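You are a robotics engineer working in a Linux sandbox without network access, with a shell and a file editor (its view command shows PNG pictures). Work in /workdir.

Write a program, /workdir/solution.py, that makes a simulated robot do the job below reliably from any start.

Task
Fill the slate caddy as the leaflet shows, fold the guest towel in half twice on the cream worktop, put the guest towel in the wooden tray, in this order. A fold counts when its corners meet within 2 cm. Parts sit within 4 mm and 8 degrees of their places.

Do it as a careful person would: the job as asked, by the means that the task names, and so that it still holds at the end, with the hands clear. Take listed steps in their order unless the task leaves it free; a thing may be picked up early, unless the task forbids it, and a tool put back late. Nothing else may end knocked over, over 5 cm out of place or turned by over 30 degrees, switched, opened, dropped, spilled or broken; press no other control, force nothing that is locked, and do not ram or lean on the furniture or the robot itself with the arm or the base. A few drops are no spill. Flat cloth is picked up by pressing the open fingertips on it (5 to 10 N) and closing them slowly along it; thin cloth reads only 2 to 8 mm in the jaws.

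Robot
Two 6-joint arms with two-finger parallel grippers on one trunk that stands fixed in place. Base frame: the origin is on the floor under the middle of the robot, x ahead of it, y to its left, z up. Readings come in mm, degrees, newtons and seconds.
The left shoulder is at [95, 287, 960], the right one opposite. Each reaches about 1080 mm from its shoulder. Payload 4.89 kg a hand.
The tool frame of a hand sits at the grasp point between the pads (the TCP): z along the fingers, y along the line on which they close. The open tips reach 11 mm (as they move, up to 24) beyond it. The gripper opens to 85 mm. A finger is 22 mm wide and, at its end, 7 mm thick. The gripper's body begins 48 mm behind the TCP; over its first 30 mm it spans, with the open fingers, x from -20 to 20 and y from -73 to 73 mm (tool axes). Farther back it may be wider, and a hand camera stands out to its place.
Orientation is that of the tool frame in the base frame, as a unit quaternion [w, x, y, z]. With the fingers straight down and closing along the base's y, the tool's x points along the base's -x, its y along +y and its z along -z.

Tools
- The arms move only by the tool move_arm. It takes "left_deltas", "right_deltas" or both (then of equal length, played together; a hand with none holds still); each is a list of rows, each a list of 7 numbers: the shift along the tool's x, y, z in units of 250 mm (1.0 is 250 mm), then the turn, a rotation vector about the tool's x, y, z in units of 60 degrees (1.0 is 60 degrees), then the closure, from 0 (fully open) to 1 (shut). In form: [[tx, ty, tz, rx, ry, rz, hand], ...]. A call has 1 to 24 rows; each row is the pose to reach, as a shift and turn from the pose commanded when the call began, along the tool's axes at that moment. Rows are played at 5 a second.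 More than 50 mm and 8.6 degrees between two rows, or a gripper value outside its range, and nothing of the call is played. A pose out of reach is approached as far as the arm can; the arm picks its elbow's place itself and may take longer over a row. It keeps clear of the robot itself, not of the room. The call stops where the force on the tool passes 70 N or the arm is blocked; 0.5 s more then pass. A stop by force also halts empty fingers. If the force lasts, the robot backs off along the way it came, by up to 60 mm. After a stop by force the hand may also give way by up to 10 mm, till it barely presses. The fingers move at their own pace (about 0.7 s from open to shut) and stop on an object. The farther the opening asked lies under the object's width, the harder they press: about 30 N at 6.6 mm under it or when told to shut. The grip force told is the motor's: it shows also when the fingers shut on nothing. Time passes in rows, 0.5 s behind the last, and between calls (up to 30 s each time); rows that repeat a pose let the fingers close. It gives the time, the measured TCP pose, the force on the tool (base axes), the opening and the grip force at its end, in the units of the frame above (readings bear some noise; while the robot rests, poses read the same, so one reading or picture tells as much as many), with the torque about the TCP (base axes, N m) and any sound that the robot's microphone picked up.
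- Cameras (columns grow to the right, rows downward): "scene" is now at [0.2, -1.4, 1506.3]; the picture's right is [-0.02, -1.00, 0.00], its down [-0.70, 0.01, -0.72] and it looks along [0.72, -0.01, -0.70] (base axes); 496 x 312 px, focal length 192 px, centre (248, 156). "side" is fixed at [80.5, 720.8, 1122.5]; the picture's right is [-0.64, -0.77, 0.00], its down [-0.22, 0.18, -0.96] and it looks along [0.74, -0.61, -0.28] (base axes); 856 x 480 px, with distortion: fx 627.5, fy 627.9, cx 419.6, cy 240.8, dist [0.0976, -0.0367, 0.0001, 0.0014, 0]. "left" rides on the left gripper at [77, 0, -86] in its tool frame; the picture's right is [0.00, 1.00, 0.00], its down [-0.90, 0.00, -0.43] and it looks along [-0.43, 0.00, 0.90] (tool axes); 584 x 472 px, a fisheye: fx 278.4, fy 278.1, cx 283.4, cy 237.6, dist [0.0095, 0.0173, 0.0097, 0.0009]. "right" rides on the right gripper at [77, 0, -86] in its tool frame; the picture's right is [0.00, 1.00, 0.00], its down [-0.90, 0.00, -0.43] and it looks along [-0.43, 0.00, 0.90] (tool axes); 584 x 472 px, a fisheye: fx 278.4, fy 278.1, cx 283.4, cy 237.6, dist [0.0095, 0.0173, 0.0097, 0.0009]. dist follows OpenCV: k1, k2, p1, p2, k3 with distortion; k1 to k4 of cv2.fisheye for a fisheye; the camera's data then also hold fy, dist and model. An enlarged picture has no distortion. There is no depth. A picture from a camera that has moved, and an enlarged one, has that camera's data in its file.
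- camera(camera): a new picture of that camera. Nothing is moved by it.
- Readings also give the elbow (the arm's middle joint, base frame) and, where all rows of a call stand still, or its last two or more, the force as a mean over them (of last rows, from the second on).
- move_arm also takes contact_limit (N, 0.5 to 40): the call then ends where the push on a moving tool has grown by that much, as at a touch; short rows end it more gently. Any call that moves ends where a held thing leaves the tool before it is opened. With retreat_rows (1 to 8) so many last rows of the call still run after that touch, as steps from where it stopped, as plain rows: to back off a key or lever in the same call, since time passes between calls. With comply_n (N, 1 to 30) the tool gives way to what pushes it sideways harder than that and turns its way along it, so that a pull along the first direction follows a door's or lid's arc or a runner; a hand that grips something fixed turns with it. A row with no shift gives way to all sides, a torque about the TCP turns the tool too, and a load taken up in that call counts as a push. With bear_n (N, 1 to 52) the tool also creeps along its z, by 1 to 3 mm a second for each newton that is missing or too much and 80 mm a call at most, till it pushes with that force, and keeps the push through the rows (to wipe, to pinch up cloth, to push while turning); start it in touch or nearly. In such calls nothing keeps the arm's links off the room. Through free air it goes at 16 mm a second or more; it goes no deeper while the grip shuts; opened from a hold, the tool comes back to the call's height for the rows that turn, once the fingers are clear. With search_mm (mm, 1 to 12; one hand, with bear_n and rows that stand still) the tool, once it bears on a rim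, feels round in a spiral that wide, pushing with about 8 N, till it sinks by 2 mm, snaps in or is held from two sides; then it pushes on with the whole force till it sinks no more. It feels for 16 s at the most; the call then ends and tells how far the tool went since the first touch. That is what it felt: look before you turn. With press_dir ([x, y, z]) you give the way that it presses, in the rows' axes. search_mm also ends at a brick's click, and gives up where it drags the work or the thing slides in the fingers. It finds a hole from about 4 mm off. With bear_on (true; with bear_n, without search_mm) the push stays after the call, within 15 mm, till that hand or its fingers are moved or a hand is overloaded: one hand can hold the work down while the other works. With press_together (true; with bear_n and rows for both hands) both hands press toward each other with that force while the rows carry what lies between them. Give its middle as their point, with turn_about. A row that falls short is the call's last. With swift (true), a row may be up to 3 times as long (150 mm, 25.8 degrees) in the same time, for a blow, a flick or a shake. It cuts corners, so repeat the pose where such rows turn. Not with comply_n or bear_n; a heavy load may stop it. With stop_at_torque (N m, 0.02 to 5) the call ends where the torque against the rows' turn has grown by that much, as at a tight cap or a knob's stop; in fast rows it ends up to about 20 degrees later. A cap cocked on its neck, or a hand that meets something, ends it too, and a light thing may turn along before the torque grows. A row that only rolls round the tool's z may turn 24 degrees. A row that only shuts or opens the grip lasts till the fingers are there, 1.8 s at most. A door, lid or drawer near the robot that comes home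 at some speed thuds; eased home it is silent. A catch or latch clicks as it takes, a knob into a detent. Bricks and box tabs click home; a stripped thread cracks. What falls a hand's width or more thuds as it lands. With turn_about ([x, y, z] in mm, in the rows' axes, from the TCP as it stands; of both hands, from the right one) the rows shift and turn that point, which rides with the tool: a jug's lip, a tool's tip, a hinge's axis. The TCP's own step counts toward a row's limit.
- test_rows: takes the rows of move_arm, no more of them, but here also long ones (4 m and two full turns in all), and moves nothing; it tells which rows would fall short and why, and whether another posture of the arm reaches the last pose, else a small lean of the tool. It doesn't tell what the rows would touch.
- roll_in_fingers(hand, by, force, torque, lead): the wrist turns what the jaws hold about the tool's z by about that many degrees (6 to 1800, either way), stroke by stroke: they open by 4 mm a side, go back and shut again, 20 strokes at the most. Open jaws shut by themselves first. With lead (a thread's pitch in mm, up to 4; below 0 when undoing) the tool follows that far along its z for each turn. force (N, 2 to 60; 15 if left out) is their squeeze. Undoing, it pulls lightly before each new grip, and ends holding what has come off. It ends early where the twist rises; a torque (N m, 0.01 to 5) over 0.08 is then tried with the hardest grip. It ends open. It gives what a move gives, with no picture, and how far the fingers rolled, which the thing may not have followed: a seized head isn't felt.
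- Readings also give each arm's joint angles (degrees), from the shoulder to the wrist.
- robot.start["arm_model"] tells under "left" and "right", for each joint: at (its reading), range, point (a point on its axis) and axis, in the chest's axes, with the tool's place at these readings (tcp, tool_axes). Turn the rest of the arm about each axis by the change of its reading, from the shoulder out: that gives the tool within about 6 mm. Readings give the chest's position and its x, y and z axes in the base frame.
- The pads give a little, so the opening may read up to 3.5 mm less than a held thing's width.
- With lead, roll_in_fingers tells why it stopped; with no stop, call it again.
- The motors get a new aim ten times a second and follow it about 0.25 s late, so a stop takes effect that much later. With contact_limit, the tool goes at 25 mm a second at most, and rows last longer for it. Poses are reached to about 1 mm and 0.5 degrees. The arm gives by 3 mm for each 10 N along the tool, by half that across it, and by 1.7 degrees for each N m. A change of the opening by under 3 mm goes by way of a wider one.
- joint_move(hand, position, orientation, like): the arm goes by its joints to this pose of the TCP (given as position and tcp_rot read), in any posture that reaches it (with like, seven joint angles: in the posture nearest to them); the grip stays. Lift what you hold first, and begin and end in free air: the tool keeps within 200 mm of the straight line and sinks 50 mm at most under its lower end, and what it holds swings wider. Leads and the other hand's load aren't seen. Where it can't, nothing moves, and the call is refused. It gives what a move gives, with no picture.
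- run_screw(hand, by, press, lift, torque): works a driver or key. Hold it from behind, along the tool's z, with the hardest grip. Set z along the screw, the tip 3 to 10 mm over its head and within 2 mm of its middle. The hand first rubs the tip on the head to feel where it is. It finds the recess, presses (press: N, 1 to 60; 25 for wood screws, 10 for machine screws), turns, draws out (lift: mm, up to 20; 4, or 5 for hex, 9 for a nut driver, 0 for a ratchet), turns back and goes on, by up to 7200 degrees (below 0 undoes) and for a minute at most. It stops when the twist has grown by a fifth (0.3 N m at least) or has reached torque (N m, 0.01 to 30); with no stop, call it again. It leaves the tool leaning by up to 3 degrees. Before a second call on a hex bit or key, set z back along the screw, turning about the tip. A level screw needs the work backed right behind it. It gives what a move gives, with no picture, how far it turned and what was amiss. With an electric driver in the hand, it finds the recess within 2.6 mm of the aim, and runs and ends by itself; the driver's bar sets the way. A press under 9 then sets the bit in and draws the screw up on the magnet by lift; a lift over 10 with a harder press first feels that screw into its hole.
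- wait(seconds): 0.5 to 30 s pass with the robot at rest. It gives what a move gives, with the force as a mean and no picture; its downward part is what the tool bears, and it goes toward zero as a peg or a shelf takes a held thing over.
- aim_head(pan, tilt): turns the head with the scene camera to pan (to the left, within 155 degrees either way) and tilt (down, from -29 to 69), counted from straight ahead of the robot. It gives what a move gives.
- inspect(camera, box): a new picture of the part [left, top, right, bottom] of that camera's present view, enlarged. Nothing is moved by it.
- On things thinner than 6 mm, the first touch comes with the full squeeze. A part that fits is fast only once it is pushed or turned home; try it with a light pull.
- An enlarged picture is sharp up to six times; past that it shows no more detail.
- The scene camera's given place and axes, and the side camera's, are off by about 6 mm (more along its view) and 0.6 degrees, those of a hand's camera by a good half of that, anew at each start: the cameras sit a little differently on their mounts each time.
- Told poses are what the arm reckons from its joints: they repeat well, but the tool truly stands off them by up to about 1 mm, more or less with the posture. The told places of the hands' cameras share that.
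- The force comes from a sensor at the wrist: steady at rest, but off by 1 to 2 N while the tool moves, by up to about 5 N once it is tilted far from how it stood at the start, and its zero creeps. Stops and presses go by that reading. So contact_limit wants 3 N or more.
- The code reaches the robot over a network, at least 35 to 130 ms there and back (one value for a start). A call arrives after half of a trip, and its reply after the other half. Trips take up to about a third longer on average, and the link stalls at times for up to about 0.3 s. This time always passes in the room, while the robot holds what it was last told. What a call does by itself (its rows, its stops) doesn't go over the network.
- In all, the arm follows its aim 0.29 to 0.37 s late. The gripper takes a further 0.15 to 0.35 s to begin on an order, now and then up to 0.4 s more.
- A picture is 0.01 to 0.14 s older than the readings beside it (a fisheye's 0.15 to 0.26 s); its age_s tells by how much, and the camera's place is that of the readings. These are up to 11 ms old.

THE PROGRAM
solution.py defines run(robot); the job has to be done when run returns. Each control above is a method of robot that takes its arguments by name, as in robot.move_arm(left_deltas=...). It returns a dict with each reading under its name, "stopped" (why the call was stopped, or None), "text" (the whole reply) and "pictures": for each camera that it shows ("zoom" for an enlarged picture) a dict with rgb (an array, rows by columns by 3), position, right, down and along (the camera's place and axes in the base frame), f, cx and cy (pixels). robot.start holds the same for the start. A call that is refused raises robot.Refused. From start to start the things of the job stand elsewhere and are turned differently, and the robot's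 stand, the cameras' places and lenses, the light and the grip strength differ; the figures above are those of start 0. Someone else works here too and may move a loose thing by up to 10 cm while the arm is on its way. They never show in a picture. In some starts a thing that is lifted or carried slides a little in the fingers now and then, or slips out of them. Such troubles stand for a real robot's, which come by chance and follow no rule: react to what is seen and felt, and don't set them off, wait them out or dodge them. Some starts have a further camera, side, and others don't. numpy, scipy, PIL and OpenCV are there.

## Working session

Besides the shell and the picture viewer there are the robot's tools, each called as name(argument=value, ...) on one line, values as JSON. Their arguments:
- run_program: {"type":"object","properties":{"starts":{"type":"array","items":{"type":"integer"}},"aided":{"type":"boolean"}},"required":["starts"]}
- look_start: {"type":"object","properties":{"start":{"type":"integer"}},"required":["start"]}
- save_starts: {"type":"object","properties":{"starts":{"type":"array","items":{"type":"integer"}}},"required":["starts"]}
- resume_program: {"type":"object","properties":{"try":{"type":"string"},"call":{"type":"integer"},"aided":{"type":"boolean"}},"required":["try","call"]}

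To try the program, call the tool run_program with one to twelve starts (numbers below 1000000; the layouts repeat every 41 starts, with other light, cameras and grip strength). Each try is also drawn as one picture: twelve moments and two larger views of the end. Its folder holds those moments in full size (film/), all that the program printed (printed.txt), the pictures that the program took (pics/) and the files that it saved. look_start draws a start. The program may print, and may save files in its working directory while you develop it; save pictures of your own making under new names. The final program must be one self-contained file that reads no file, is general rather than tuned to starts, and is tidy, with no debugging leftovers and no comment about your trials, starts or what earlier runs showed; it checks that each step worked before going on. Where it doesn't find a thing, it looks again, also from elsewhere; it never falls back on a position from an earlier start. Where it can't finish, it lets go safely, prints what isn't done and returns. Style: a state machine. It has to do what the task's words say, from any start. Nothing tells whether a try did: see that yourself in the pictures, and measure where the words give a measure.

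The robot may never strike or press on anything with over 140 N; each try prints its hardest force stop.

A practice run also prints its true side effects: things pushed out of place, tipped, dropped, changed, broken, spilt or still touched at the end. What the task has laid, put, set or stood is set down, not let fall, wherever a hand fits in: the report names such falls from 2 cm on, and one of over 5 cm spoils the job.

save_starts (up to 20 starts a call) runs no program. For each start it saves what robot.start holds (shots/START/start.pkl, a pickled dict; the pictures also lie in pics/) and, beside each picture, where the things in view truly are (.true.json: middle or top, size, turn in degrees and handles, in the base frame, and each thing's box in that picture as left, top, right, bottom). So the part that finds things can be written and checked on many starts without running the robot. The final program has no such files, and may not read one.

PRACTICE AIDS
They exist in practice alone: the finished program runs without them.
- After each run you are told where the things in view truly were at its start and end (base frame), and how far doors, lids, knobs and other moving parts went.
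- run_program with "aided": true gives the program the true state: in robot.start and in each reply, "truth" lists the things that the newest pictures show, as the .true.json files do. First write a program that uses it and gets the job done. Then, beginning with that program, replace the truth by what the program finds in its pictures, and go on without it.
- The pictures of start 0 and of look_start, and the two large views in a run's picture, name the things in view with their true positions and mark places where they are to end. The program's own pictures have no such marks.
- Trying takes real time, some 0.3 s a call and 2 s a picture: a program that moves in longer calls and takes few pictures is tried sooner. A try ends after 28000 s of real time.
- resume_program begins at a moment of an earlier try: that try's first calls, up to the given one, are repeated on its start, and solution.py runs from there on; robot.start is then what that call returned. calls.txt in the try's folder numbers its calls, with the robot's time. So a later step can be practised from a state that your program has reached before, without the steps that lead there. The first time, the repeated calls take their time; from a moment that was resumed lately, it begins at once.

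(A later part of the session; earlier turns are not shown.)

run_program(starts=[3,9,12,16,23,31], aided=true)

```text
start 3: the program ran to its end; ended at 136 s after 98 calls; force stops 0; side effects: none; picture: runs/011_start3/film.png
truly, at the start (base frame, mm): slate caddy middle [844.0, 64.0, 753.0], turned -94.0 degrees; mini shampoo middle [722.0, 154.0, 780.0], turned 134.0 degrees; mini conditioner middle [760.0, 229.0, 780.0], turned 160.0 degrees; mini lotion middle [665.0, 252.0, 780.0], turned 143.0 degrees; mini shower gel middle [649.0, 387.0, 780.0], turned -124.0 degrees; guest soap middle [948.0, 362.0, 770.0], turned -130.0 degrees; dental kit middle [742.0, 360.0, 782.0], turned -39.0 degrees; guest towel middle [829.0, -149.0, 762.0], its own corners [[830.0, -58.0, 743.0], [794.0, -192.0, 743.0], [808.0, -278.0, 748.0], [888.0, -78.0, 744.0]], 26% lying open; cream worktop top [955.0, -100.0, 740.0], turned -90.0 degrees; towel tray top [770.0, -435.0, 746.0], turned -90.0 degrees; wooden tray middle [770.0, -435.0, 751.0], turned -90.0 degrees
truly, at the end (base frame, mm): slate caddy middle [844.0, 64.0, 753.0], turned -94.0 degrees; mini shampoo middle [722.0, 154.0, 780.0], turned 134.0 degrees; mini conditioner middle [760.0, 229.0, 780.0], turned 160.0 degrees; mini lotion middle [665.0, 252.0, 780.0], turned 143.0 degrees; mini shower gel middle [649.0, 387.0, 780.0], turned -124.0 degrees; guest soap middle [948.0, 362.0, 770.0], turned -130.0 degrees; dental kit middle [742.0, 360.0, 782.0], turned -39.0 degrees; guest towel middle [808.0, -363.0, 762.0], its own corners [[784.0, -375.0, 782.0], [954.0, -358.0, 743.0], [865.0, -196.0, 743.0], [808.0, -337.0, 744.0]], 36% lying open; cream worktop top [955.0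, -100.0, 740.0], turned -90.0 degrees; towel tray top [770.0, -435.0, 746.0], turned -90.0 degrees; wooden tray middle [770.0, -435.0, 751.0], turned -90.0 degrees

start 9: the program ran to its end; ended at 139 s after 115 calls; force stops 0; side effects: none; picture: runs/011_start9/film.png
truly, at the start (base frame, mm): slate caddy middle [778.0, 229.0, 753.0], turned 88.0 degrees; mini shampoo middle [940.0, 436.0, 780.0], turned 70.0 degrees; mini conditioner middle [693.0, 522.0, 780.0], turned -79.0 degrees; mini lotion middle [776.0, 335.0, 780.0], turned -47.0 degrees; mini shower gel middle [834.0, 493.0, 780.0], turned 15.0 degrees; guest soap middle [670.0, 443.0, 770.0], turned -32.0 degrees; dental kit middle [681.0, 317.0, 782.0], turned 142.0 degrees; guest towel middle [789.0, -63.0, 761.0], its own corners [[842.0, 8.0, 743.0], [734.0, -73.0, 743.0], [695.0, -152.0, 749.0], [874.0, -42.0, 744.0]], 26% lying open; cream worktop top [955.0, 0.0, 740.0], turned -90.0 degrees; towel tray top [770.0, -335.0, 746.0], turned -90.0 degrees; wooden tray middle [770.0, -335.0, 751.0], turned -90.0 degrees
truly, at the end (base frame, mm): slate caddy middle [778.0, 229.0, 753.0], turned 88.0 degrees; mini shampoo middle [940.0, 436.0, 780.0], turned 70.0 degrees; mini conditioner middle [693.0, 522.0, 780.0], turned -79.0 degrees; mini lotion middle [776.0, 335.0, 780.0], turned -47.0 degrees; mini shower gel middle [834.0, 493.0, 780.0], turned 15.0 degrees; guest soap middle [670.0, 443.0, 770.0], turned -32.0 degrees; dental kit middle [681.0, 317.0, 782.0], turned 142.0 degrees; guest towel middle [770.0, -99.0, 753.0], its own corners [[727.0, -131.0, 743.0], [694.0, -22.0, 760.0], [685.0, -237.0, 754.0], [619.0, -107.0, 743.0]], 40% lying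 open; cream worktop top [955.0, 0.0, 740.0], turned -90.0 degrees; towel tray top [770.0, -335.0, 746.0], turned -90.0 degrees; wooden tray middle [770.0, -335.0, 751.0], turned -90.0 degrees

start 12: the program ran to its end; ended at 140 s after 107 calls; force stops 0; side effects: none; picture: runs/011_start12/film.png
truly, at the start (base frame, mm): slate caddy middle [858.0, 205.0, 753.0], turned -99.0 degrees; mini shampoo middle [760.0, 488.0, 780.0], turned 178.0 degrees; mini conditioner middle [944.0, 458.0, 780.0], turned -61.0 degrees; mini lotion middle [870.0, 465.0, 780.0], turned -77.0 degrees; mini shower gel middle [734.0, 406.0, 780.0], turned 39.0 degrees; guest soap middle [753.0, 327.0, 770.0], turned -96.0 degrees; dental kit middle [863.0, 354.0, 782.0], turned -97.0 degrees; guest towel middle [788.0, -55.0, 762.0], its own corners [[807.0, 28.0, 743.0], [744.0, -89.0, 743.0], [740.0, -176.0, 748.0], [855.0, -1.0, 744.0]], 26% lying open; cream worktop top [1005.0, 0.0, 740.0], turned -90.0 degrees; towel tray top [820.0, -335.0, 746.0], turned -90.0 degrees; wooden tray middle [820.0, -335.0, 751.0], turned -90.0 degrees
truly, at the end (base frame, mm): slate caddy middle [858.0, 205.0, 753.0], turned -99.0 degrees; mini shampoo middle [760.0, 488.0, 780.0], turned 178.0 degrees; mini conditioner middle [944.0, 458.0, 780.0], turned -61.0 degrees; mini lotion middle [870.0, 465.0, 780.0], turned -77.0 degrees; mini shower gel middle [734.0, 406.0, 780.0], turned 39.0 degrees; guest soap middle [753.0, 327.0, 770.0], turned -96.0 degrees; dental kit middle [863.0, 354.0, 782.0], turned -97.0 degrees; guest towel middle [881.0, -210.0, 762.0], its own corners [[889.0, -287.0, 749.0], [908.0, -54.0, 767.0], [909.0, -47.0, 743.0],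 [821.0, -160.0, 755.0]], 29% lying open; cream worktop top [1005.0, 0.0, 740.0], turned -90.0 degrees; towel tray top [820.0, -335.0, 746.0], turned -90.0 degrees; wooden tray middle [820.0, -335.0, 751.0], turned -90.0 degrees

start 16: the program ran to its end; ended at 115 s after 101 calls; force stops 0; side effects: none; picture: runs/011_start16/film.png
truly, at the start (base frame, mm): slate caddy middle [816.0, 335.0, 753.0], turned 81.0 degrees; mini shampoo middle [894.0, 641.0, 780.0], turned 41.0 degrees; mini conditioner middle [876.0, 531.0, 780.0], turned 113.0 degrees; mini lotion middle [700.0, 623.0, 780.0], turned -11.0 degrees; mini shower gel middle [620.0, 466.0, 780.0], turned -97.0 degrees; guest soap middle [764.0, 466.0, 770.0], turned 0.0 degrees; dental kit middle [820.0, 461.0, 782.0], turned -173.0 degrees; guest towel middle [773.0, 53.0, 762.0], its own corners [[802.0, 131.0, 743.0], [725.0, 24.0, 743.0], [711.0, -58.0, 746.0], [847.0, 100.0, 744.0]], 26% lying open; cream worktop top [955.0, 100.0, 740.0], turned -90.0 degrees; towel tray top [770.0, -235.0, 746.0], turned -90.0 degrees
truly, at the end (base frame, mm): slate caddy middle [816.0, 335.0, 753.0], turned 81.0 degrees; mini shampoo middle [894.0, 641.0, 780.0], turned 41.0 degrees; mini conditioner middle [876.0, 531.0, 780.0], turned 113.0 degrees; mini lotion middle [700.0, 623.0, 780.0], turned -11.0 degrees; mini shower gel middle [620.0, 466.0, 780.0], turned -97.0 degrees; guest soap middle [764.0, 466.0, 770.0], turned 0.0 degrees; dental kit middle [820.0, 461.0, 782.0], turned -173.0 degrees; guest towel middle [726.0, 60.0, 746.0], its own corners [[621.0, 196.0, 743.0], [630.0, 198.0, 750.0], [629.0, -75.0, 752.0], [625.0, -79.0, 743.0]], 52% lying open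; cream worktop top [955.0, 100.0, 740.0], turned -90.0 degrees; towel tray top [770.0, -235.0, 746.0], turned -90.0 degrees; wooden tray middle [770.0, -235.0, 751.0], turned -90.0 degrees

start 23: the program ran to its end; ended at 162 s after 120 calls; force stops 0; side effects: none; picture: runs/011_start23/film.png
truly, at the start (base frame, mm): slate caddy middle [770.0, 345.0, 753.0], turned 91.0 degrees; mini shampoo middle [957.0, 486.0, 780.0], turned -174.0 degrees; mini conditioner middle [938.0, 590.0, 780.0], turned -63.0 degrees; mini lotion middle [883.0, 534.0, 780.0], turned -157.0 degrees; mini shower gel middle [786.0, 521.0, 780.0], turned 117.0 degrees; guest soap middle [662.0, 473.0, 770.0], turned 41.0 degrees; dental kit middle [710.0, 585.0, 782.0], turned 98.0 degrees; guest towel middle [825.0, 24.0, 761.0], its own corners [[857.0, 104.0, 743.0], [779.0, -6.0, 743.0], [766.0, -93.0, 748.0], [902.0, 72.0, 743.0]], 26% lying open; cream worktop top [955.0, 100.0, 740.0], turned -90.0 degrees; towel tray top [770.0, -235.0, 746.0], turned -90.0 degrees; wooden tray middle [770.0, -235.0, 751.0], turned -90.0 degrees
truly, at the end (base frame, mm): slate caddy middle [770.0, 345.0, 753.0], turned 91.0 degrees; mini shampoo middle [957.0, 486.0, 780.0], turned -174.0 degrees; mini conditioner middle [938.0, 590.0, 780.0], turned -63.0 degrees; mini lotion middle [883.0, 534.0, 780.0], turned -157.0 degrees; mini shower gel middle [786.0, 521.0, 780.0], turned 117.0 degrees; guest soap middle [662.0, 473.0, 770.0], turned 41.0 degrees; dental kit middle [710.0, 585.0, 782.0], turned 98.0 degrees; guest towel middle [714.0, 47.0, 746.0], its own corners [[611.0, 184.0, 743.0], [618.0, 188.0, 750.0], [614.0, -88.0, 751.0], [612.0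, -90.0, 743.0]], 52% lying open; cream worktop top [955.0, 100.0, 740.0], turned -90.0 degrees; towel tray top [770.0, -235.0, 746.0], turned -90.0 degrees; wooden tray middle [770.0, -235.0, 751.0], turned -90.0 degrees

start 31: the program ran to its end; ended at 124 s after 102 calls; force stops 1, the hardest at 75 N; side effects: none; picture: runs/011_start31/film.png
truly, at the start (base frame, mm): slate caddy middle [833.0, 166.0, 753.0], turned -93.0 degrees; mini shampoo middle [963.0, 251.0, 780.0], turned 110.0 degrees; mini conditioner middle [762.0, 365.0, 780.0], turned 85.0 degrees; mini lotion middle [724.0, 456.0, 780.0], turned -58.0 degrees; mini shower gel middle [816.0, 473.0, 780.0], turned -16.0 degrees; guest soap middle [668.0, -29.0, 770.0], turned -131.0 degrees; dental kit middle [857.0, 252.0, 782.0], turned 11.0 degrees; guest towel middle [853.0, -162.0, 762.0], its own corners [[872.0, -77.0, 743.0], [810.0, -197.0, 743.0], [810.0, -289.0, 759.0], [910.0, -109.0, 745.0]], 26% lying open; cream worktop top [955.0, -100.0, 740.0], turned -90.0 degrees; towel tray top [770.0, -435.0, 746.0], turned -90.0 degrees
truly, at the end (base frame, mm): slate caddy middle [833.0, 166.0, 753.0], turned -93.0 degrees; mini shampoo middle [963.0, 251.0, 780.0], turned 110.0 degrees; mini conditioner middle [762.0, 365.0, 780.0], turned 85.0 degrees; mini lotion middle [724.0, 456.0, 780.0], turned -58.0 degrees; mini shower gel middle [816.0, 473.0, 780.0], turned -16.0 degrees; guest soap middle [631.0, -28.0, 770.0], turned -134.0 degrees; dental kit middle [857.0, 252.0, 782.0], turned 11.0 degrees; guest towel middle [720.0, -166.0, 746.0], its own corners [[637.0, -44.0, 778.0], [633.0, -52.0, 783.0], [619.0, -306.0, 747.0], [620.0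, -298.0, 743.0]], 52% lying open; cream worktop top [955.0, -100.0, 740.0], turned -90.0 degrees; towel tray top [770.0, -435.0, 746.0], turned -90.0 degrees; wooden tray middle [770.0, -435.0, 751.0], turned -90.0 degrees
```

```bash
cd /workdir; for d in runs/011*; do echo $d; grep -A1 -E "airgrasp|stretched|down|released|STOP|False" $d/log.txt | grep -v '^--' | sed 's/F\[[^]]*\]//g' | cut -c1-110; done
```

```text
runs/011_start12
[44 166s] airgrasp t 51.5 l [711, -19, 1049]  w0.0 r [714, -108, 1266]  w2.5
    towel [[756, -62, 766], [752, -41, 1039], [723, -123, 1245], [625, -92, 862]] open 0.11 top 1262.0 
[53 209s] airgrasp t 63.5 l [648, -50, 1049]  w2.9 r [714, -108, 1267]  w2.5
    towel [[681, -51, 766], [649, -53, 1036], [730, -116, 1246], [683, -177, 860]] open 0.11 top 1262.0 
[94 418s] airgrasp t 111.4 l [714, 10, 1270]  w2.5 r [760, 10, 1050]  w4.8
    towel [[820, 62, 866], [730, 1, 1267], [585, 52, 1055], [748, 63, 776]] open 0.14 top 1267.0 
[96 458s] stretched 220 11.4 t 119.6 l [714, 56, 1191]  w2.5 r [713, -154, 1187]  w4.8
[97 459s] hanging flat t 119.6 l [714, 56, 1191]  w2.5 r [713, -154, 1187]  w4.8
[104 524s] down t 132.4 l [908, -63, 785]  w2.5 r [910, -272, 788]  w4.8
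    towel [[893, -287, 748], [910, -46, 774], [905, -45, 743], [822, -161, 753]] open 0.27 top 802.0 
[107 548s] released t 139.6 l [604, 132, 949]  w85.1 r [604, -466, 948]  w85.1
    towel [[889, -287, 749], [908, -54, 767], [909, -47, 743], [821, -160, 755]] open 0.29 top 801.0 
runs/011_start16
[44 162s] airgrasp t 50.2 l [621, 65, 1062]  w2.3 r [667, -10, 1267]  w2.3
    towel [[653, -35, 771], [626, 57, 1048], [656, -16, 1242], [689, 28, 861]] open 0.09 top 1267.0 
[85 340s] airgrasp t 90.8 l [665, 110, 1270]  w2.3 r [633, 8, 1044]  w2.9
    towel [[633, 147, 842], [672, 118, 1256], [638, 21, 1034], [645, 83, 762]] open 0.12 top 1256.0 
[90 370s] stretched 260 2.0 t 99.0 l [665, 179, 1191]  w2.3 r [667, -80, 1187]  w2.9
[91 371s] hanging flat t 99.0 l [665, 179, 1191]  w2.3 r [667, -80, 1187]  w2.9
[98 413s] down t 110.0 l [646, 186, 784]  w2.3 r [645, -70, 780]  w2.9
    towel [[621, 196, 743], [646, 196, 770], [645, -75, 764], [624, -80, 743]] open 0.52 top 770.0 
[101 422s] released t 115.0 l [555, 358, 950]  w85.1 r [556, -242, 947]  w85.1
    towel [[621, 196, 743], [630, 198, 750], [629, -75, 752], [625, -79, 743]] open 0.52 top 761.0 
runs/011_start23
[44 191s] airgrasp t 56.7 l [587, 27, 1063]  w0.0 r [666, -11, 1266]  w2.9
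    towel [[677, -66, 767], [594, 4, 1046], [660, -8, 1240], [675, 32, 853]] open 0.1 top 1264.0 
[53 237s] airgrasp t 69.3 l [587, 24, 1063]  w0.0 r [666, -12, 1266]  w2.9
    towel [[679, -65, 767], [595, 1, 1046], [660, -9, 1241], [676, 34, 853]] open 0.1 top 1264.0 
[62 293s] airgrasp t 82.0 l [686, 71, 1059]  w2.4 r [666, -12, 1266]  w2.9
    towel [[622, -4, 764], [692, 61, 1044], [670, -2, 1242], [713, -26, 850]] open 0.1 top 1262.0 
[103 470s] airgrasp t 131.2 l [665, 110, 1270]  w2.4 r [661, 63, 1049]  w2.9
    towel [[717, 142, 842], [668, 97, 1255], [663, 68, 1040], [620, 169, 761]] open 0.14 top 1255.0 
[109 513s] stretched 260 3.0 t 144.0 l [664, 179, 1190]  w2.4 r [666, -80, 1186]  w2.4
[110 514s] hanging flat t 144.0 l [664, 179, 1190]  w2.4 r [666, -80, 1186]  w2.4
[117 566s] down t 155.7 l [633, 174, 784]  w2.4 r [632, -82, 780]  w2.4
    towel [[611, 184, 743], [634, 188, 769], [633, -89, 772], [612, -90, 743]] open 0.52 top 772.0 
[120 574s] released t 161.3 l [555, 346, 951]  w85.1 r [555, -254, 946]  w85.1
    towel [[611, 184, 743], [618, 188, 750], [614, -88, 751], [612, -90, 743]] open 0.52 top 762.0 
runs/011_start3
[44 194s] airgrasp t 58.9 l [694, -135, 1058]  w2.3 r [666, -212, 1266]  w3.1
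    towel [[623, -200, 767], [699, -145, 1044], [667, -195, 1242], [708, -265, 853]] open 0.1 top 1263.0 
[85 394s] airgrasp t 108.1 l [664, -40, 1270]  w2.3 r [716, -42, 1035]  w2.7
    towel [[715, -134, 853], [672, -46, 1256], [585, 28, 1026], [724, -1, 758]] open 0.15 top 1256.0 
[87 434s] stretched 220 5.3 t 116.0 l [665, -42, 1190]  w2.3 r [665, -260, 1186]  w2.7
[88 435s] hanging flat t 116.0 l [665, -42, 1190]  w2.3 r [665, -260, 1186]  w2.7
[95 499s] down t 128.8 l [866, -160, 784]  w2.3 r [868, -376, 784]  w2.7
    towel [[820, -337, 790], [872, -155, 767], [857, -191, 744], [823, -337, 743]] open 0.23 top 819.0 
[98 529s] released t 136.0 l [554, 33, 950]  w85.0 r [556, -569, 947]  w85.0
    towel [[784, -375, 782], [954, -358, 743], [865, -196, 743], [808, -337, 744]] open 0.36 top 793.0 
runs/011_start31
[44 166s] airgrasp t 51.2 l [624, -112, 1072]  w2.7 r [665, -211, 1267]  w3.5
    towel [[719, -151, 785], [627, -119, 1055], [661, -218, 1242], [600, -187, 875]] open 0.12 top 1266.0 
[85 350s] airgrasp t 94.0 l [665, -40, 1270]  w2.7 r [681, -112, 1059]  w3.2
    towel [[748, -19, 851], [672, -55, 1260], [684, -106, 1050], [611, 3, 769]] open 0.14 top 1260.0 
[91 396s] stretched 260 5.0 t 106.5 l [664, -22, 1189]  w2.7 r [665, -279, 1187]  w2.7
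[92 397s] hanging flat t 106.5 l [664, -22, 1189]  w2.7 r [665, -279, 1187]  w2.7
  STOP 97 stopped in row 16 (left hand): the force on the tool passed its limit at 75 N (the readings are from
[99 442s] down t 118.1 l [658, -48, 825]  w2.7 r [644, -300, 784]  w2.7
    towel [[646, -50, 787], [659, -33, 813], [645, -308, 776], [618, -297, 743]] open 0.51 top 813.0 
[102 454s] released t 124.3 l [556, 128, 948]  w85.3 r [556, -474, 950]  w85.3
    towel [[637, -44, 778], [633, -52, 783], [619, -306, 747], [620, -298, 743]] open 0.52 top 783.0 
runs/011_start9
[44 162s] airgrasp t 49.1 l [620, -31, 1027]  w2.8 r [664, -109, 1266]  w3.5
    towel [[709, -60, 758], [624, -37, 1014], [664, -107, 1243], [604, -72, 853]] open 0.11 top 1256.0 
[85 344s] airgrasp t 92.2 l [667, 10, 1269]  w2.4 r [630, -38, 1054]  w0.0
    towel [[602, 55, 852], [666, 3, 1258], [660, -27, 1044], [724, 37, 773]] open 0.14 top 1260.0 
[94 386s] airgrasp t 104.4 l [667, 10, 1268]  w2.4 r [659, -52, 1056]  w0.0
    towel [[596, 40, 852], [667, 3, 1258], [678, -28, 1044], [711, 55, 771]] open 0.14 top 1260.0 
[103 432s] airgrasp t 117.4 l [666, 10, 1268]  w2.4 r [603, 10, 1061]  w2.8
    towel [[684, 86, 852], [662, 9, 1257], [602, 9, 1053], [723, -11, 773]] open 0.14 top 1261.0 
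[104 447s] stretched 220 3.0 t 120.8 l [667, 60, 1189]  w2.4 r [664, -158, 1186]  w2.8
[105 448s] hanging flat t 120.8 l [667, 60, 1189]  w2.4 r [664, -158, 1186]  w2.8
[112 498s] down t 132.1 l [714, -16, 782]  w2.4 r [716, -233, 791]  w3.8
    towel [[727, -131, 743], [714, -8, 771], [716, -241, 788], [619, -107, 743]] open 0.38 top 788.0 
[115 517s] released t 138.8 l [556, 175, 949]  w84.7 r [555, -426, 947]  w84.7
    towel [[727, -131, 743], [694, -22, 760], [685, -237, 754], [619, -107, 743]] open 0.4 top 784.0 
```

```bash
cd /workdir && ls -la . dev runs | head -150
```

```text
.:
total 52
drwxr-xr-x  8 agent agent  4096 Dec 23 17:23 .
drwxr-xr-x 22 root  root   4096 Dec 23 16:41 ..
drwxr-xr-x  2 agent agent  4096 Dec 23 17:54 dev
drwxr-xr-x  2 agent agent  4096 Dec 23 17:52 out
drwxr-xr-x  2 agent agent  4096 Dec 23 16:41 pics
drwxr-xr-x 22 agent agent  4096 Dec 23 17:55 runs
drwxr-xr-x 62 agent agent  4096 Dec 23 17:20 shots
-rw-r--r--  1 agent agent 14818 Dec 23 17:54 solution.py
drwxr-xr-x  3 agent agent  4096 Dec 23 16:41 start0

dev:
total 76
drwxr-xr-x 2 agent agent 4096 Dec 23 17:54 .
drwxr-xr-x 8 agent agent 4096 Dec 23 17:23 ..
-rw-r--r-- 1 agent agent 8798 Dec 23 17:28 a_base.py
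-rw-r--r-- 1 agent agent 1015 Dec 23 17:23 e1.py
-rw-r--r-- 1 agent agent 1549 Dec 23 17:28 e2.py
-rw-r--r-- 1 agent agent 3238 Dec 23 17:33 e3.py
-rw-r--r-- 1 agent agent 1918 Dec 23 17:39 e4.py
-rw-r--r-- 1 agent agent 2508 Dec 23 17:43 e5.py
-rw-r--r-- 1 agent agent 1236 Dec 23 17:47 e6.py
-rw-r--r-- 1 agent agent 3882 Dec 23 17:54 e7.py
-rwxr-xr-x 1 agent agent  645 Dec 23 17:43 mm.sh
-rw-r--r-- 1 agent agent  940 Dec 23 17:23 mont.py
-rw-r--r-- 1 agent agent  873 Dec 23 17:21 summ.py
-rw-r--r-- 1 agent agent 1359 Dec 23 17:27 t_kin.py
-rw-r--r-- 1 agent agent 4093 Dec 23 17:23 x0.py
-rw-r--r-- 1 agent agent 2138 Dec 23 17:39 x_dev.py
-rw-r--r-- 1 agent agent  413 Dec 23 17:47 x_fold.py

runs:
total 88
drwxr-xr-x 22 agent agent 4096 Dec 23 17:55 .
drwxr-xr-x  8 agent agent 4096 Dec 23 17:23 ..
drwxr-xr-x  4 agent agent 4096 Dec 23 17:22 004_start0
drwxr-xr-x  4 agent agent 4096 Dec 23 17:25 005_start4
drwxr-xr-x  4 agent agent 4096 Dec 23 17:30 006_start4
drwxr-xr-x  4 agent agent 4096 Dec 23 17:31 006_start6
drwxr-xr-x  4 agent agent 4096 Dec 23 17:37 007_start10
drwxr-xr-x  4 agent agent 4096 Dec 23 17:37 007_start4
drwxr-xr-x  4 agent agent 4096 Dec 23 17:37 007_start9
drwxr-xr-x  4 agent agent 4096 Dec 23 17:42 008_start13
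drwxr-xr-x  4 agent agent 4096 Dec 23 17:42 008_start3
drwxr-xr-x  4 agent agent 4096 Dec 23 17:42 008_start9
drwxr-xr-x  4 agent agent 4096 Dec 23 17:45 009_start13
drwxr-xr-x  4 agent agent 4096 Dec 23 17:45 009_start3
drwxr-xr-x  4 agent agent 4096 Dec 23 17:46 009_start9
drwxr-xr-x  4 agent agent 4096 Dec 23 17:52 010_start3
drwxr-xr-x  4 agent agent 4096 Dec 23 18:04 011_start12
drwxr-xr-x  4 agent agent 4096 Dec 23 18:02 011_start16
drwxr-xr-x  4 agent agent 4096 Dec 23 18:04 011_start23
drwxr-xr-x  4 agent agent 4096 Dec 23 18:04 011_start3
drwxr-xr-x  4 agent agent 4096 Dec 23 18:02 011_start31
drwxr-xr-x  4 agent agent 4096 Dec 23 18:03 011_start9
```

```bash
cd /workdir && cat dev/a_base.py dev/x_dev.py dev/e7.py
```

```text
import cv2
import numpy as np
from scipy import ndimage
from scipy.optimize import least_squares
from scipy.spatial.transform import Rotation

HANDS = ("left", "right")
UP = np.array([0.0, 0.0, 1.0])


class Trouble(Exception):
    """A step did not work."""


def unit(v):
    v = np.asarray(v, float)
    return v / max(np.linalg.norm(v), 1e-9)


def dist(a, b):
    return float(np.linalg.norm(np.asarray(a, float) - np.asarray(b, float)))


def heading(degrees):
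    return np.array([np.cos(np.radians(degrees)), np.sin(np.radians(degrees))])


def bearing(v):
    return float(np.degrees(np.arctan2(v[1], v[0])))


def wrap(angle, period=360.0):
    return (angle + period / 2) % period - period / 2


def across(v):
    return np.array([-v[1], v[0]])


def at(xy, z):
    return np.array([xy[0], xy[1], z], float)


def turn(rotvec_degrees):
    return Rotation.from_rotvec(np.asarray(rotvec_degrees, float), degrees=True).as_matrix()


def spin(degrees):
    c, s = heading(degrees)
    return np.array([[c, -s, 0], [s, c, 0], [0, 0, 1.0]])


# ----------------------------------------------------------------------------
# Poses and kinematics
# ----------------------------------------------------------------------------

FINGERS_DOWN = np.diag([-1.0, 1.0, -1.0])
ARM_BASE = {"left": np.array([60.0, 420.0, 960.0]), "right": np.array([60.0, -420.0, 960.0])}
INWARD = {"left": -1.0, "right": 1.0}
UPPER_ARM, FOREARM, WRIST_SIDE, WRIST_OUT, WRIST_TO_TCP = 425.0, 392.1, 133.3, 99.7, 242.0
CAMERA_ON_HAND = np.array([77.0, 0.0, -86.0])
FULL_OPENING = 85.0


class Pose:
    """A place of the TCP with the fingers' direction and opening.

    The fingers point down and are turned by yaw (at 0 they close along y and the hand's
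    camera looks ahead); then they lean toward the level vector lean by its length in degrees.
    """

    def __init__(self, p, yaw=0.0, lean=(0.0, 0.0), gap=FULL_OPENING):
        self.p = np.array(p, float)
        self.yaw = float(yaw)
        self.lean = np.array(lean, float)
        self.gap = float(gap)

    @classmethod
    def from_matrix(cls, p, matrix, gap=FULL_OPENING):
        z = matrix[:, 2]
        lean = unit(z[:2]) * np.degrees(np.arccos(np.clip(-z[2], -1, 1)))
        level = turn([lean[1], -lean[0], 0]).T @ matrix
        return cls(p, bearing(-level[:, 0]), lean, gap)

    @property
    def R(self):
        return turn([self.lean[1], -self.lean[0], 0]) @ spin(self.yaw) @ FINGERS_DOWN

    def but(self, **changes):
        values = dict(p=self.p, yaw=self.yaw, lean=self.lean, gap=self.gap)
        values.update(changes)
        return Pose(**values)

    def moved(self, shift):
        return self.but(p=self.p + shift)

    def lifted(self, z):
        return self.but(p=at(self.p, z))

    def toward(self, other, t):
        return Pose(self.p + (other.p - self.p) * t, self.yaw + (other.yaw - self.yaw) * t,
                    self.lean + (other.lean - self.lean) * t, self.gap + (other.gap - self.gap) * t)


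def outward(hand, p):
    """The direction, in degrees, in which the arm lies when its hand is over p."""
    d = np.asarray(p)[:2] - ARM_BASE[hand][:2]
    side = np.arcsin(min(1.0, WRIST_SIDE / np.linalg.norm(d)))
    return bearing(d) - INWARD[hand] * np.degrees(side)


def unwound(hand, p, yaw, period=360.0):
    """The equivalent yaw that twists the wrist least."""
    middle = outward(hand, p)
    return middle + wrap(yaw - middle, period)


def posture(hand, pose, spare=8.0):
    """The arm's joints in the base frame (elbow and three at the wrist), or None out of reach."""
    R, base = pose.R, ARM_BASE[hand]
    z = R[:, 2]
    wrist3 = pose.p - WRIST_TO_TCP * z
    if dist(wrist3[:2], base[:2]) < 2 * WRIST_SIDE:
        return None
    u = at(heading(outward(hand, wrist3)), 0)
    n = at(across(u), 0)
    if abs(z @ n) > 0.94:
        return None
    axis = unit(np.cross(z, n))
    wrist2 = wrist3 - WRIST_OUT * axis
    wrist1 = wrist2 - INWARD[hand] * WRIST_SIDE * n
    r, h = (wrist1 - base) @ u, wrist1[2] - base[2]
    span = np.hypot(r, h)
    if not 200 < span < UPPER_ARM + FOREARM - spare:
        return None
    roll = np.degrees(np.arctan2(np.cross(axis, -R[:, 0]) @ z, -axis @ R[:, 0]))
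    if abs(roll) > 168 or abs(pose.yaw - outward(hand, wrist3) + roll) > 90:
        return None
    rise = np.arctan2(h, r) + np.arccos((span ** 2 + UPPER_ARM ** 2 - FOREARM ** 2) / (2 * span * UPPER_ARM))
    elbow = base + UPPER_ARM * (np.cos(rise) * u + np.sin(rise) * UP)
    return elbow, wrist1, wrist2, wrist3


def reachable(hand, *poses, spare=8.0):
    return all(posture(hand, pose, spare) is not None for pose in poses)


def within_reach(hand, pose, spare=10.0):
    """The pose, leant outward as little as it takes to reach it."""
    out = heading(outward(hand, pose.p))
    for tilt in range(0, 62, 2):
        leant = pose.but(lean=pose.lean + out * tilt)
        if reachable(hand, leant, spare=spare):
            return leant
    raise Trouble(f"the {hand} hand does not reach {pose.p.round()}")


def tip_length(gap):
    """How far the fingertips stand out beyond the TCP at this opening."""
    return float(np.interp(gap, [0, 20, 35, 51, 68, 85], [24.3, 23.9, 22.8, 20.5, 16.7, 11.0]))


# ----------------------------------------------------------------------------
# Moving
# ----------------------------------------------------------------------------

class Arms:
    """Turns poses in the base frame into the robot's rows and keeps its latest readings."""

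    def __init__(self, robot):
        self.robot = robot
        self.readings = robot.start
        self.aim = {}
        for hand in HANDS:
            squeezing = self.readings[hand + "_finger_force"] > 3
            self.aim[hand] = self.measured(hand).but(gap=0 if squeezing else min(self.width(hand), FULL_OPENING))

    def measured(self, hand):
        w, x, y, z = self.readings[hand + "_tcp_rot"]
        pose = Pose.from_matrix(self.readings[hand + "_position"], Rotation.from_quat([x, y, z, w]).as_matrix())
        return pose.but(yaw=unwound(hand, pose.p, pose.yaw), gap=self.width(hand))

    def width(self, hand):
        return self.readings[hand + "_grip_width"]

    def force(self, hand):
        return np.array(self.readings[hand + "_force"])

    def wait(self, seconds):
        self.readings = self.robot.wait(seconds=seconds)

    def resync(self, hand):
        """Takes the measured pose as the commanded one, after a call that ended off its rows."""
        pose, old = self.measured(hand), self.aim[hand]
        self.aim[hand] = pose.but(yaw=old.yaw + wrap(pose.yaw - old.yaw), gap=old.gap)

    def play(self, rows, **options):
        """Plays lists of poses, one pose a row. Returns why it was stopped, or None."""
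        count = max(len(poses) for poses in rows.values())
        rows = {hand: poses + poses[-1:] * (count - len(poses)) for hand, poses in rows.items()}
        for first in range(0, count, 24):
            deltas = {}
            for hand, poses in rows.items():
                origin, back = self.aim[hand].p, self.aim[hand].R.T
                deltas[hand + "_deltas"] = [
                    [*(back @ (pose.p - origin) / 250).tolist(),
                     *(Rotation.from_matrix(back @ pose.R).as_rotvec(degrees=True) / 60).tolist(),
                     float(np.clip(1 - pose.gap / FULL_OPENING, 0, 1))] for pose in poses[first:first + 24]]
            self.readings = self.robot.move_arm(**deltas, **options)
            stopped = self.readings["stopped"]
            for hand, poses in rows.items():
                self.aim[hand] = poses[first:first + 24][-1]
                if stopped or "bear_n" in options:
                    self.resync(hand)
            if stopped:
                return stopped
        return None

    def move(self, goals, step=46.0, rows=1, hold=0, **options):
        """Moves hands together along straight legs; goals holds a pose or a list of poses for each hand."""
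        legs = {hand: [self.aim[hand]] + (way if isinstance(way, list) else [way]) for hand, way in goals.items()}
        count = max(len(way) for way in legs.values())
        legs = {hand: way + way[-1:] * (count - len(way)) for hand, way in legs.items()}
        played = {hand: [] for hand in legs}
        for k in range(1, count):
            n = rows
            for way in legs.values():
                a, b = way[k - 1], way[k]
                angle = np.hypot(b.yaw - a.yaw, dist(a.lean, b.lean))
                n = max(n, int(np.ceil(dist(a.p, b.p) / step)), int(np.ceil(angle / 7.5)))
            for hand, way in legs.items():
                played[hand] += [way[k - 1].toward(way[k], j / n) for j in range(1, n + 1)]
        return self.play({hand: poses + poses[-1:] * hold for hand, poses in played.items()}, **options)

import time, pickle, json, builtins
_LOG=open('log.txt','a')
def print(*a,**k):
    builtins.print(*a,file=_LOG,flush=True)
class Spy:
    """Wraps the robot: remembers truth, logs stops."""
    def __init__(s,robot):
        s._r=robot; s.start=robot.start; s.Refused=robot.Refused; s.truth={}; s._note(robot.start); s.cams={}; s.n=0; s.t0=time.time()
    def _note(s,r):
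        for t in r.get('truth') or []: s.truth[t['name']]=t
        if 'left_position' in r: s.r=r
        return r
    def __getattr__(s,k):
        f=getattr(s._r,k)
        def g(**a):
            r=s._note(f(**a)); s.n+=1
            if r.get('stopped') and 'changed by as much' not in r['stopped']: print('  STOP',s.n,r['stopped'][:200])
            return r
        return g
    def zoom(s,cam,p,rad):
        if cam not in s.cams or cam in HANDS:
            s.cams[cam]=s.camera(camera=cam)['pictures'][cam]
        c=s.cams[cam]; d=np.array(p)-c['position']; v=np.array([d@c['right'],d@c['down'],d@c['along']])
        if c.get('model')=='fisheye':
            th=np.arctan2(np.hypot(*v[:2]),v[2]); u=v[:2]/np.hypot(*v[:2])*th*c['f']; k=c['f']*rad/np.linalg.norm(v)
        else: u=v[:2]/v[2]*c['f']; k=c['f']*rad/v[2]
        u=u+[c['cx'],c['cy']]; H,W=c['rgb'].shape[:2]
        ky=k if cam in HANDS else k*0.63
        box=[int(max(0,u[0]-k)),int(max(0,u[1]-ky)),int(min(W,u[0]+k)),int(min(H,u[1]+ky))]
        return s.inspect(camera=cam,box=box)['pictures']['zoom']
    def st(s,tag=''):
        r=s.r
        print(f'[{s.n} {time.time()-s.t0:.0f}s]',tag,'t',r['t'],*[f"{h[0]} {np.round(r[h+'_position']).astype(int).tolist()} F{r[h+'_force']} w{r[h+'_grip_width']}" for h in HANDS])
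    def own(s): return np.array(s.truth['guest towel']['own_corners'])
    def tw(s,tag=''):
        t=s.truth['guest towel']; print('    towel',np.array(t['own_corners']).astype(int).tolist(),'open',t['lies_open'],'top',t['top_z'],{k:v for k,v in t.items() if k not in('name','centre','own_corners','lies_open','top_z','corners','box')} or '')
    def snap(s,tag,p,rad=300,cams=('scene','side')):
        for c in cams: s.zoom(c,p,rad)
        s.st(tag); s.tw(tag)
def pinch(A,S,hand,xy,closing,gap=40,press=7,z0=785,yaw=None):
    if yaw is None: yaw=unwound(hand,xy,bearing(closing)-90,180)
    top=within_reach(hand,Pose(at(xy,860),yaw,gap=gap))
    A.move({hand:[top,top.lifted(z0)]})
    A.move({hand:top.lifted(750)},contact_limit=4)
    A.move({hand:A.aim[hand].but(gap=0)},rows=3,bear_n=press); S.st('pinch')
    A.move({hand:A.aim[hand].moved(UP*30)}); S.st('up')
def stretch(A,S,maxd,step=8,F=2.0):
    while True:
        l,r=A.aim['left'],A.aim['right']; d=unit(l.p-r.p)
        f=(A.force('right')-A.force('left'))@d/2
        if f>F or dist(l.p,r.p)>maxd: break
        A.move({'left':l.moved(d*step),'right':r.moved(-d*step)},hold=2)
    S.st(f'stretched {dist(l.p,r.p):.0f} {f:.1f}')
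DATA=[]
def rec(S,A,tag,holder,free,p):
    pics={'scene':S.zoom('scene',p+UP*20,330)}; c1=S.own()
    pics['hand']=S.zoom(free,p-UP*30,230); c2=S.own()
    DATA.append(dict(tag=tag,pics=pics,own=(c1,c2),holder=holder,aim={h:vars(A.aim[h]) for h in HANDS}))
    pickle.dump(DATA,open('scan.pkl','wb')); S.st(tag); S.tw()
def neighbour(A,S,holder,free,k,H,scan):
    s=-INWARD[free]; hd=-65*s
    V=Pose(at(H.p[:2]-heading(hd)*210,1075),hd,heading(hd)*68); print(reachable(free,V))
    A.move({free:V}); A.wait(1); mid=H.p-UP*220
    y0=H.yaw
    for dy in scan:
        A.move({holder:H.but(yaw=y0+dy)},rows=7); A.wait(1); rec(S,A,f'scan {dy}',holder,free,mid)
    S.camera(camera='scene')
    for extra in (0,45,-45):
        a=bearing(S.own()[k]-H.p)
        yaw=unwound(holder,H.p,A.aim[holder].yaw+hd+180-a+extra)
        A.move({holder:H.but(yaw=yaw)},rows=12); A.wait(2); rec(S,A,'turned',holder,free,mid)
        c=S.own()[k]
        G=Pose(c+UP*12,hd,heading(hd)*72,gap=60); z=G.R[:,2]; G=G.moved(-z*4)
        A.move({free:[G.moved(-z*80),G]},step=30)
        A.move({free:G.but(gap=0)}); S.snap('airgrasp',c,150,('scene',))
        if A.width(free)>1.5: return
        A.move({free:[G,V]})
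    raise Trouble('miss')
def run(robot):
    S=Spy(robot); A=Arms(S)
    A.move({'left':Pose([500,450,1100]),'right':Pose([550,-350,1100])})
    S.camera(camera='scene')
    tray=S.truth['towel tray']['top']; X=tray[0]-165; Y=tray[1]+95+190
    C=S.own(); m=np.array(S.truth['guest towel']['centre'])
    d=unit((m-C[2])[:2])
    pinch(A,S,'right',C[2][:2]+d*14,across(d),gap=50,z0=800)
    H=within_reach('right',Pose([X+60,Y-60,1270],0,gap=0))
    A.move({'right':[Pose([X+130,Y-30,1000],0,gap=0),H.but(yaw=-80)]})
    neighbour(A,S,'right','left',1,H,(-80,-40,0,40,80))
    yr=A.aim['right'].yaw
    def both(x,z,w): return {'left':within_reach('left',Pose([x,Y+w,z],-90,gap=0)),'right':within_reach('right',Pose([x,Y-w,z],yr,gap=0))}
    A.move(both(X+60,1190,95),step=25); S.snap('hanging flat',[X+60,Y,1000],380,('scene',))
    H=Pose([X+60,max(Y+60,-40),1270],-90,gap=0); H=within_reach('left',H)
    A.move({'left':H,'right':Pose(H.p+[0,-130,-150],yr,(0,40),gap=0)},step=25)
    A.move({'right':A.aim['right'].but(gap=60)}); A.move({'right':A.aim['right'].moved([0,-80,40])})
    neighbour(A,S,'left','right',2,H,(-60,-30,0,30,60))
    yr=90
    A.move(both(X+60,1190,110),step=25)
    stretch(A,S,320,5,1.5)
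    S.snap('hanging flat',[X+60,Y,1000],380,('scene',))
    w=dist(A.aim['left'].p,A.aim['right'].p)/2-2
    def way(pts,**k): 
        L=[both(*p,w) for p in pts]; A.move({h:[q[h] for q in L] for h in HANDS},**k)
    way([(X,1190)]); A.wait(1)
    way([(X+10,1160),(X+90,1135),(X+150,1100),(X+260,985)],step=22); S.snap('half',[X+130,Y,850],330,('scene',))
    C=S.own(); xe=(C[0][0]+C[3][0])/2; Y=(C[0][1]+C[3][1])/2
    way([(X+240,960),(X+150,890),(xe+55,820),(xe+20,783)],step=22); S.snap('down',[X+130,Y,780],330,('side',))
    A.move({h:A.aim[h].but(gap=40) for h in HANDS})
    A.move({h:[A.aim[h].moved([-20,0,40]),Pose([X-50,Y-INWARD[h]*300,950],0)] for h in HANDS})
    S.snap('released',[X+130,Y,760],280,('scene',))
```

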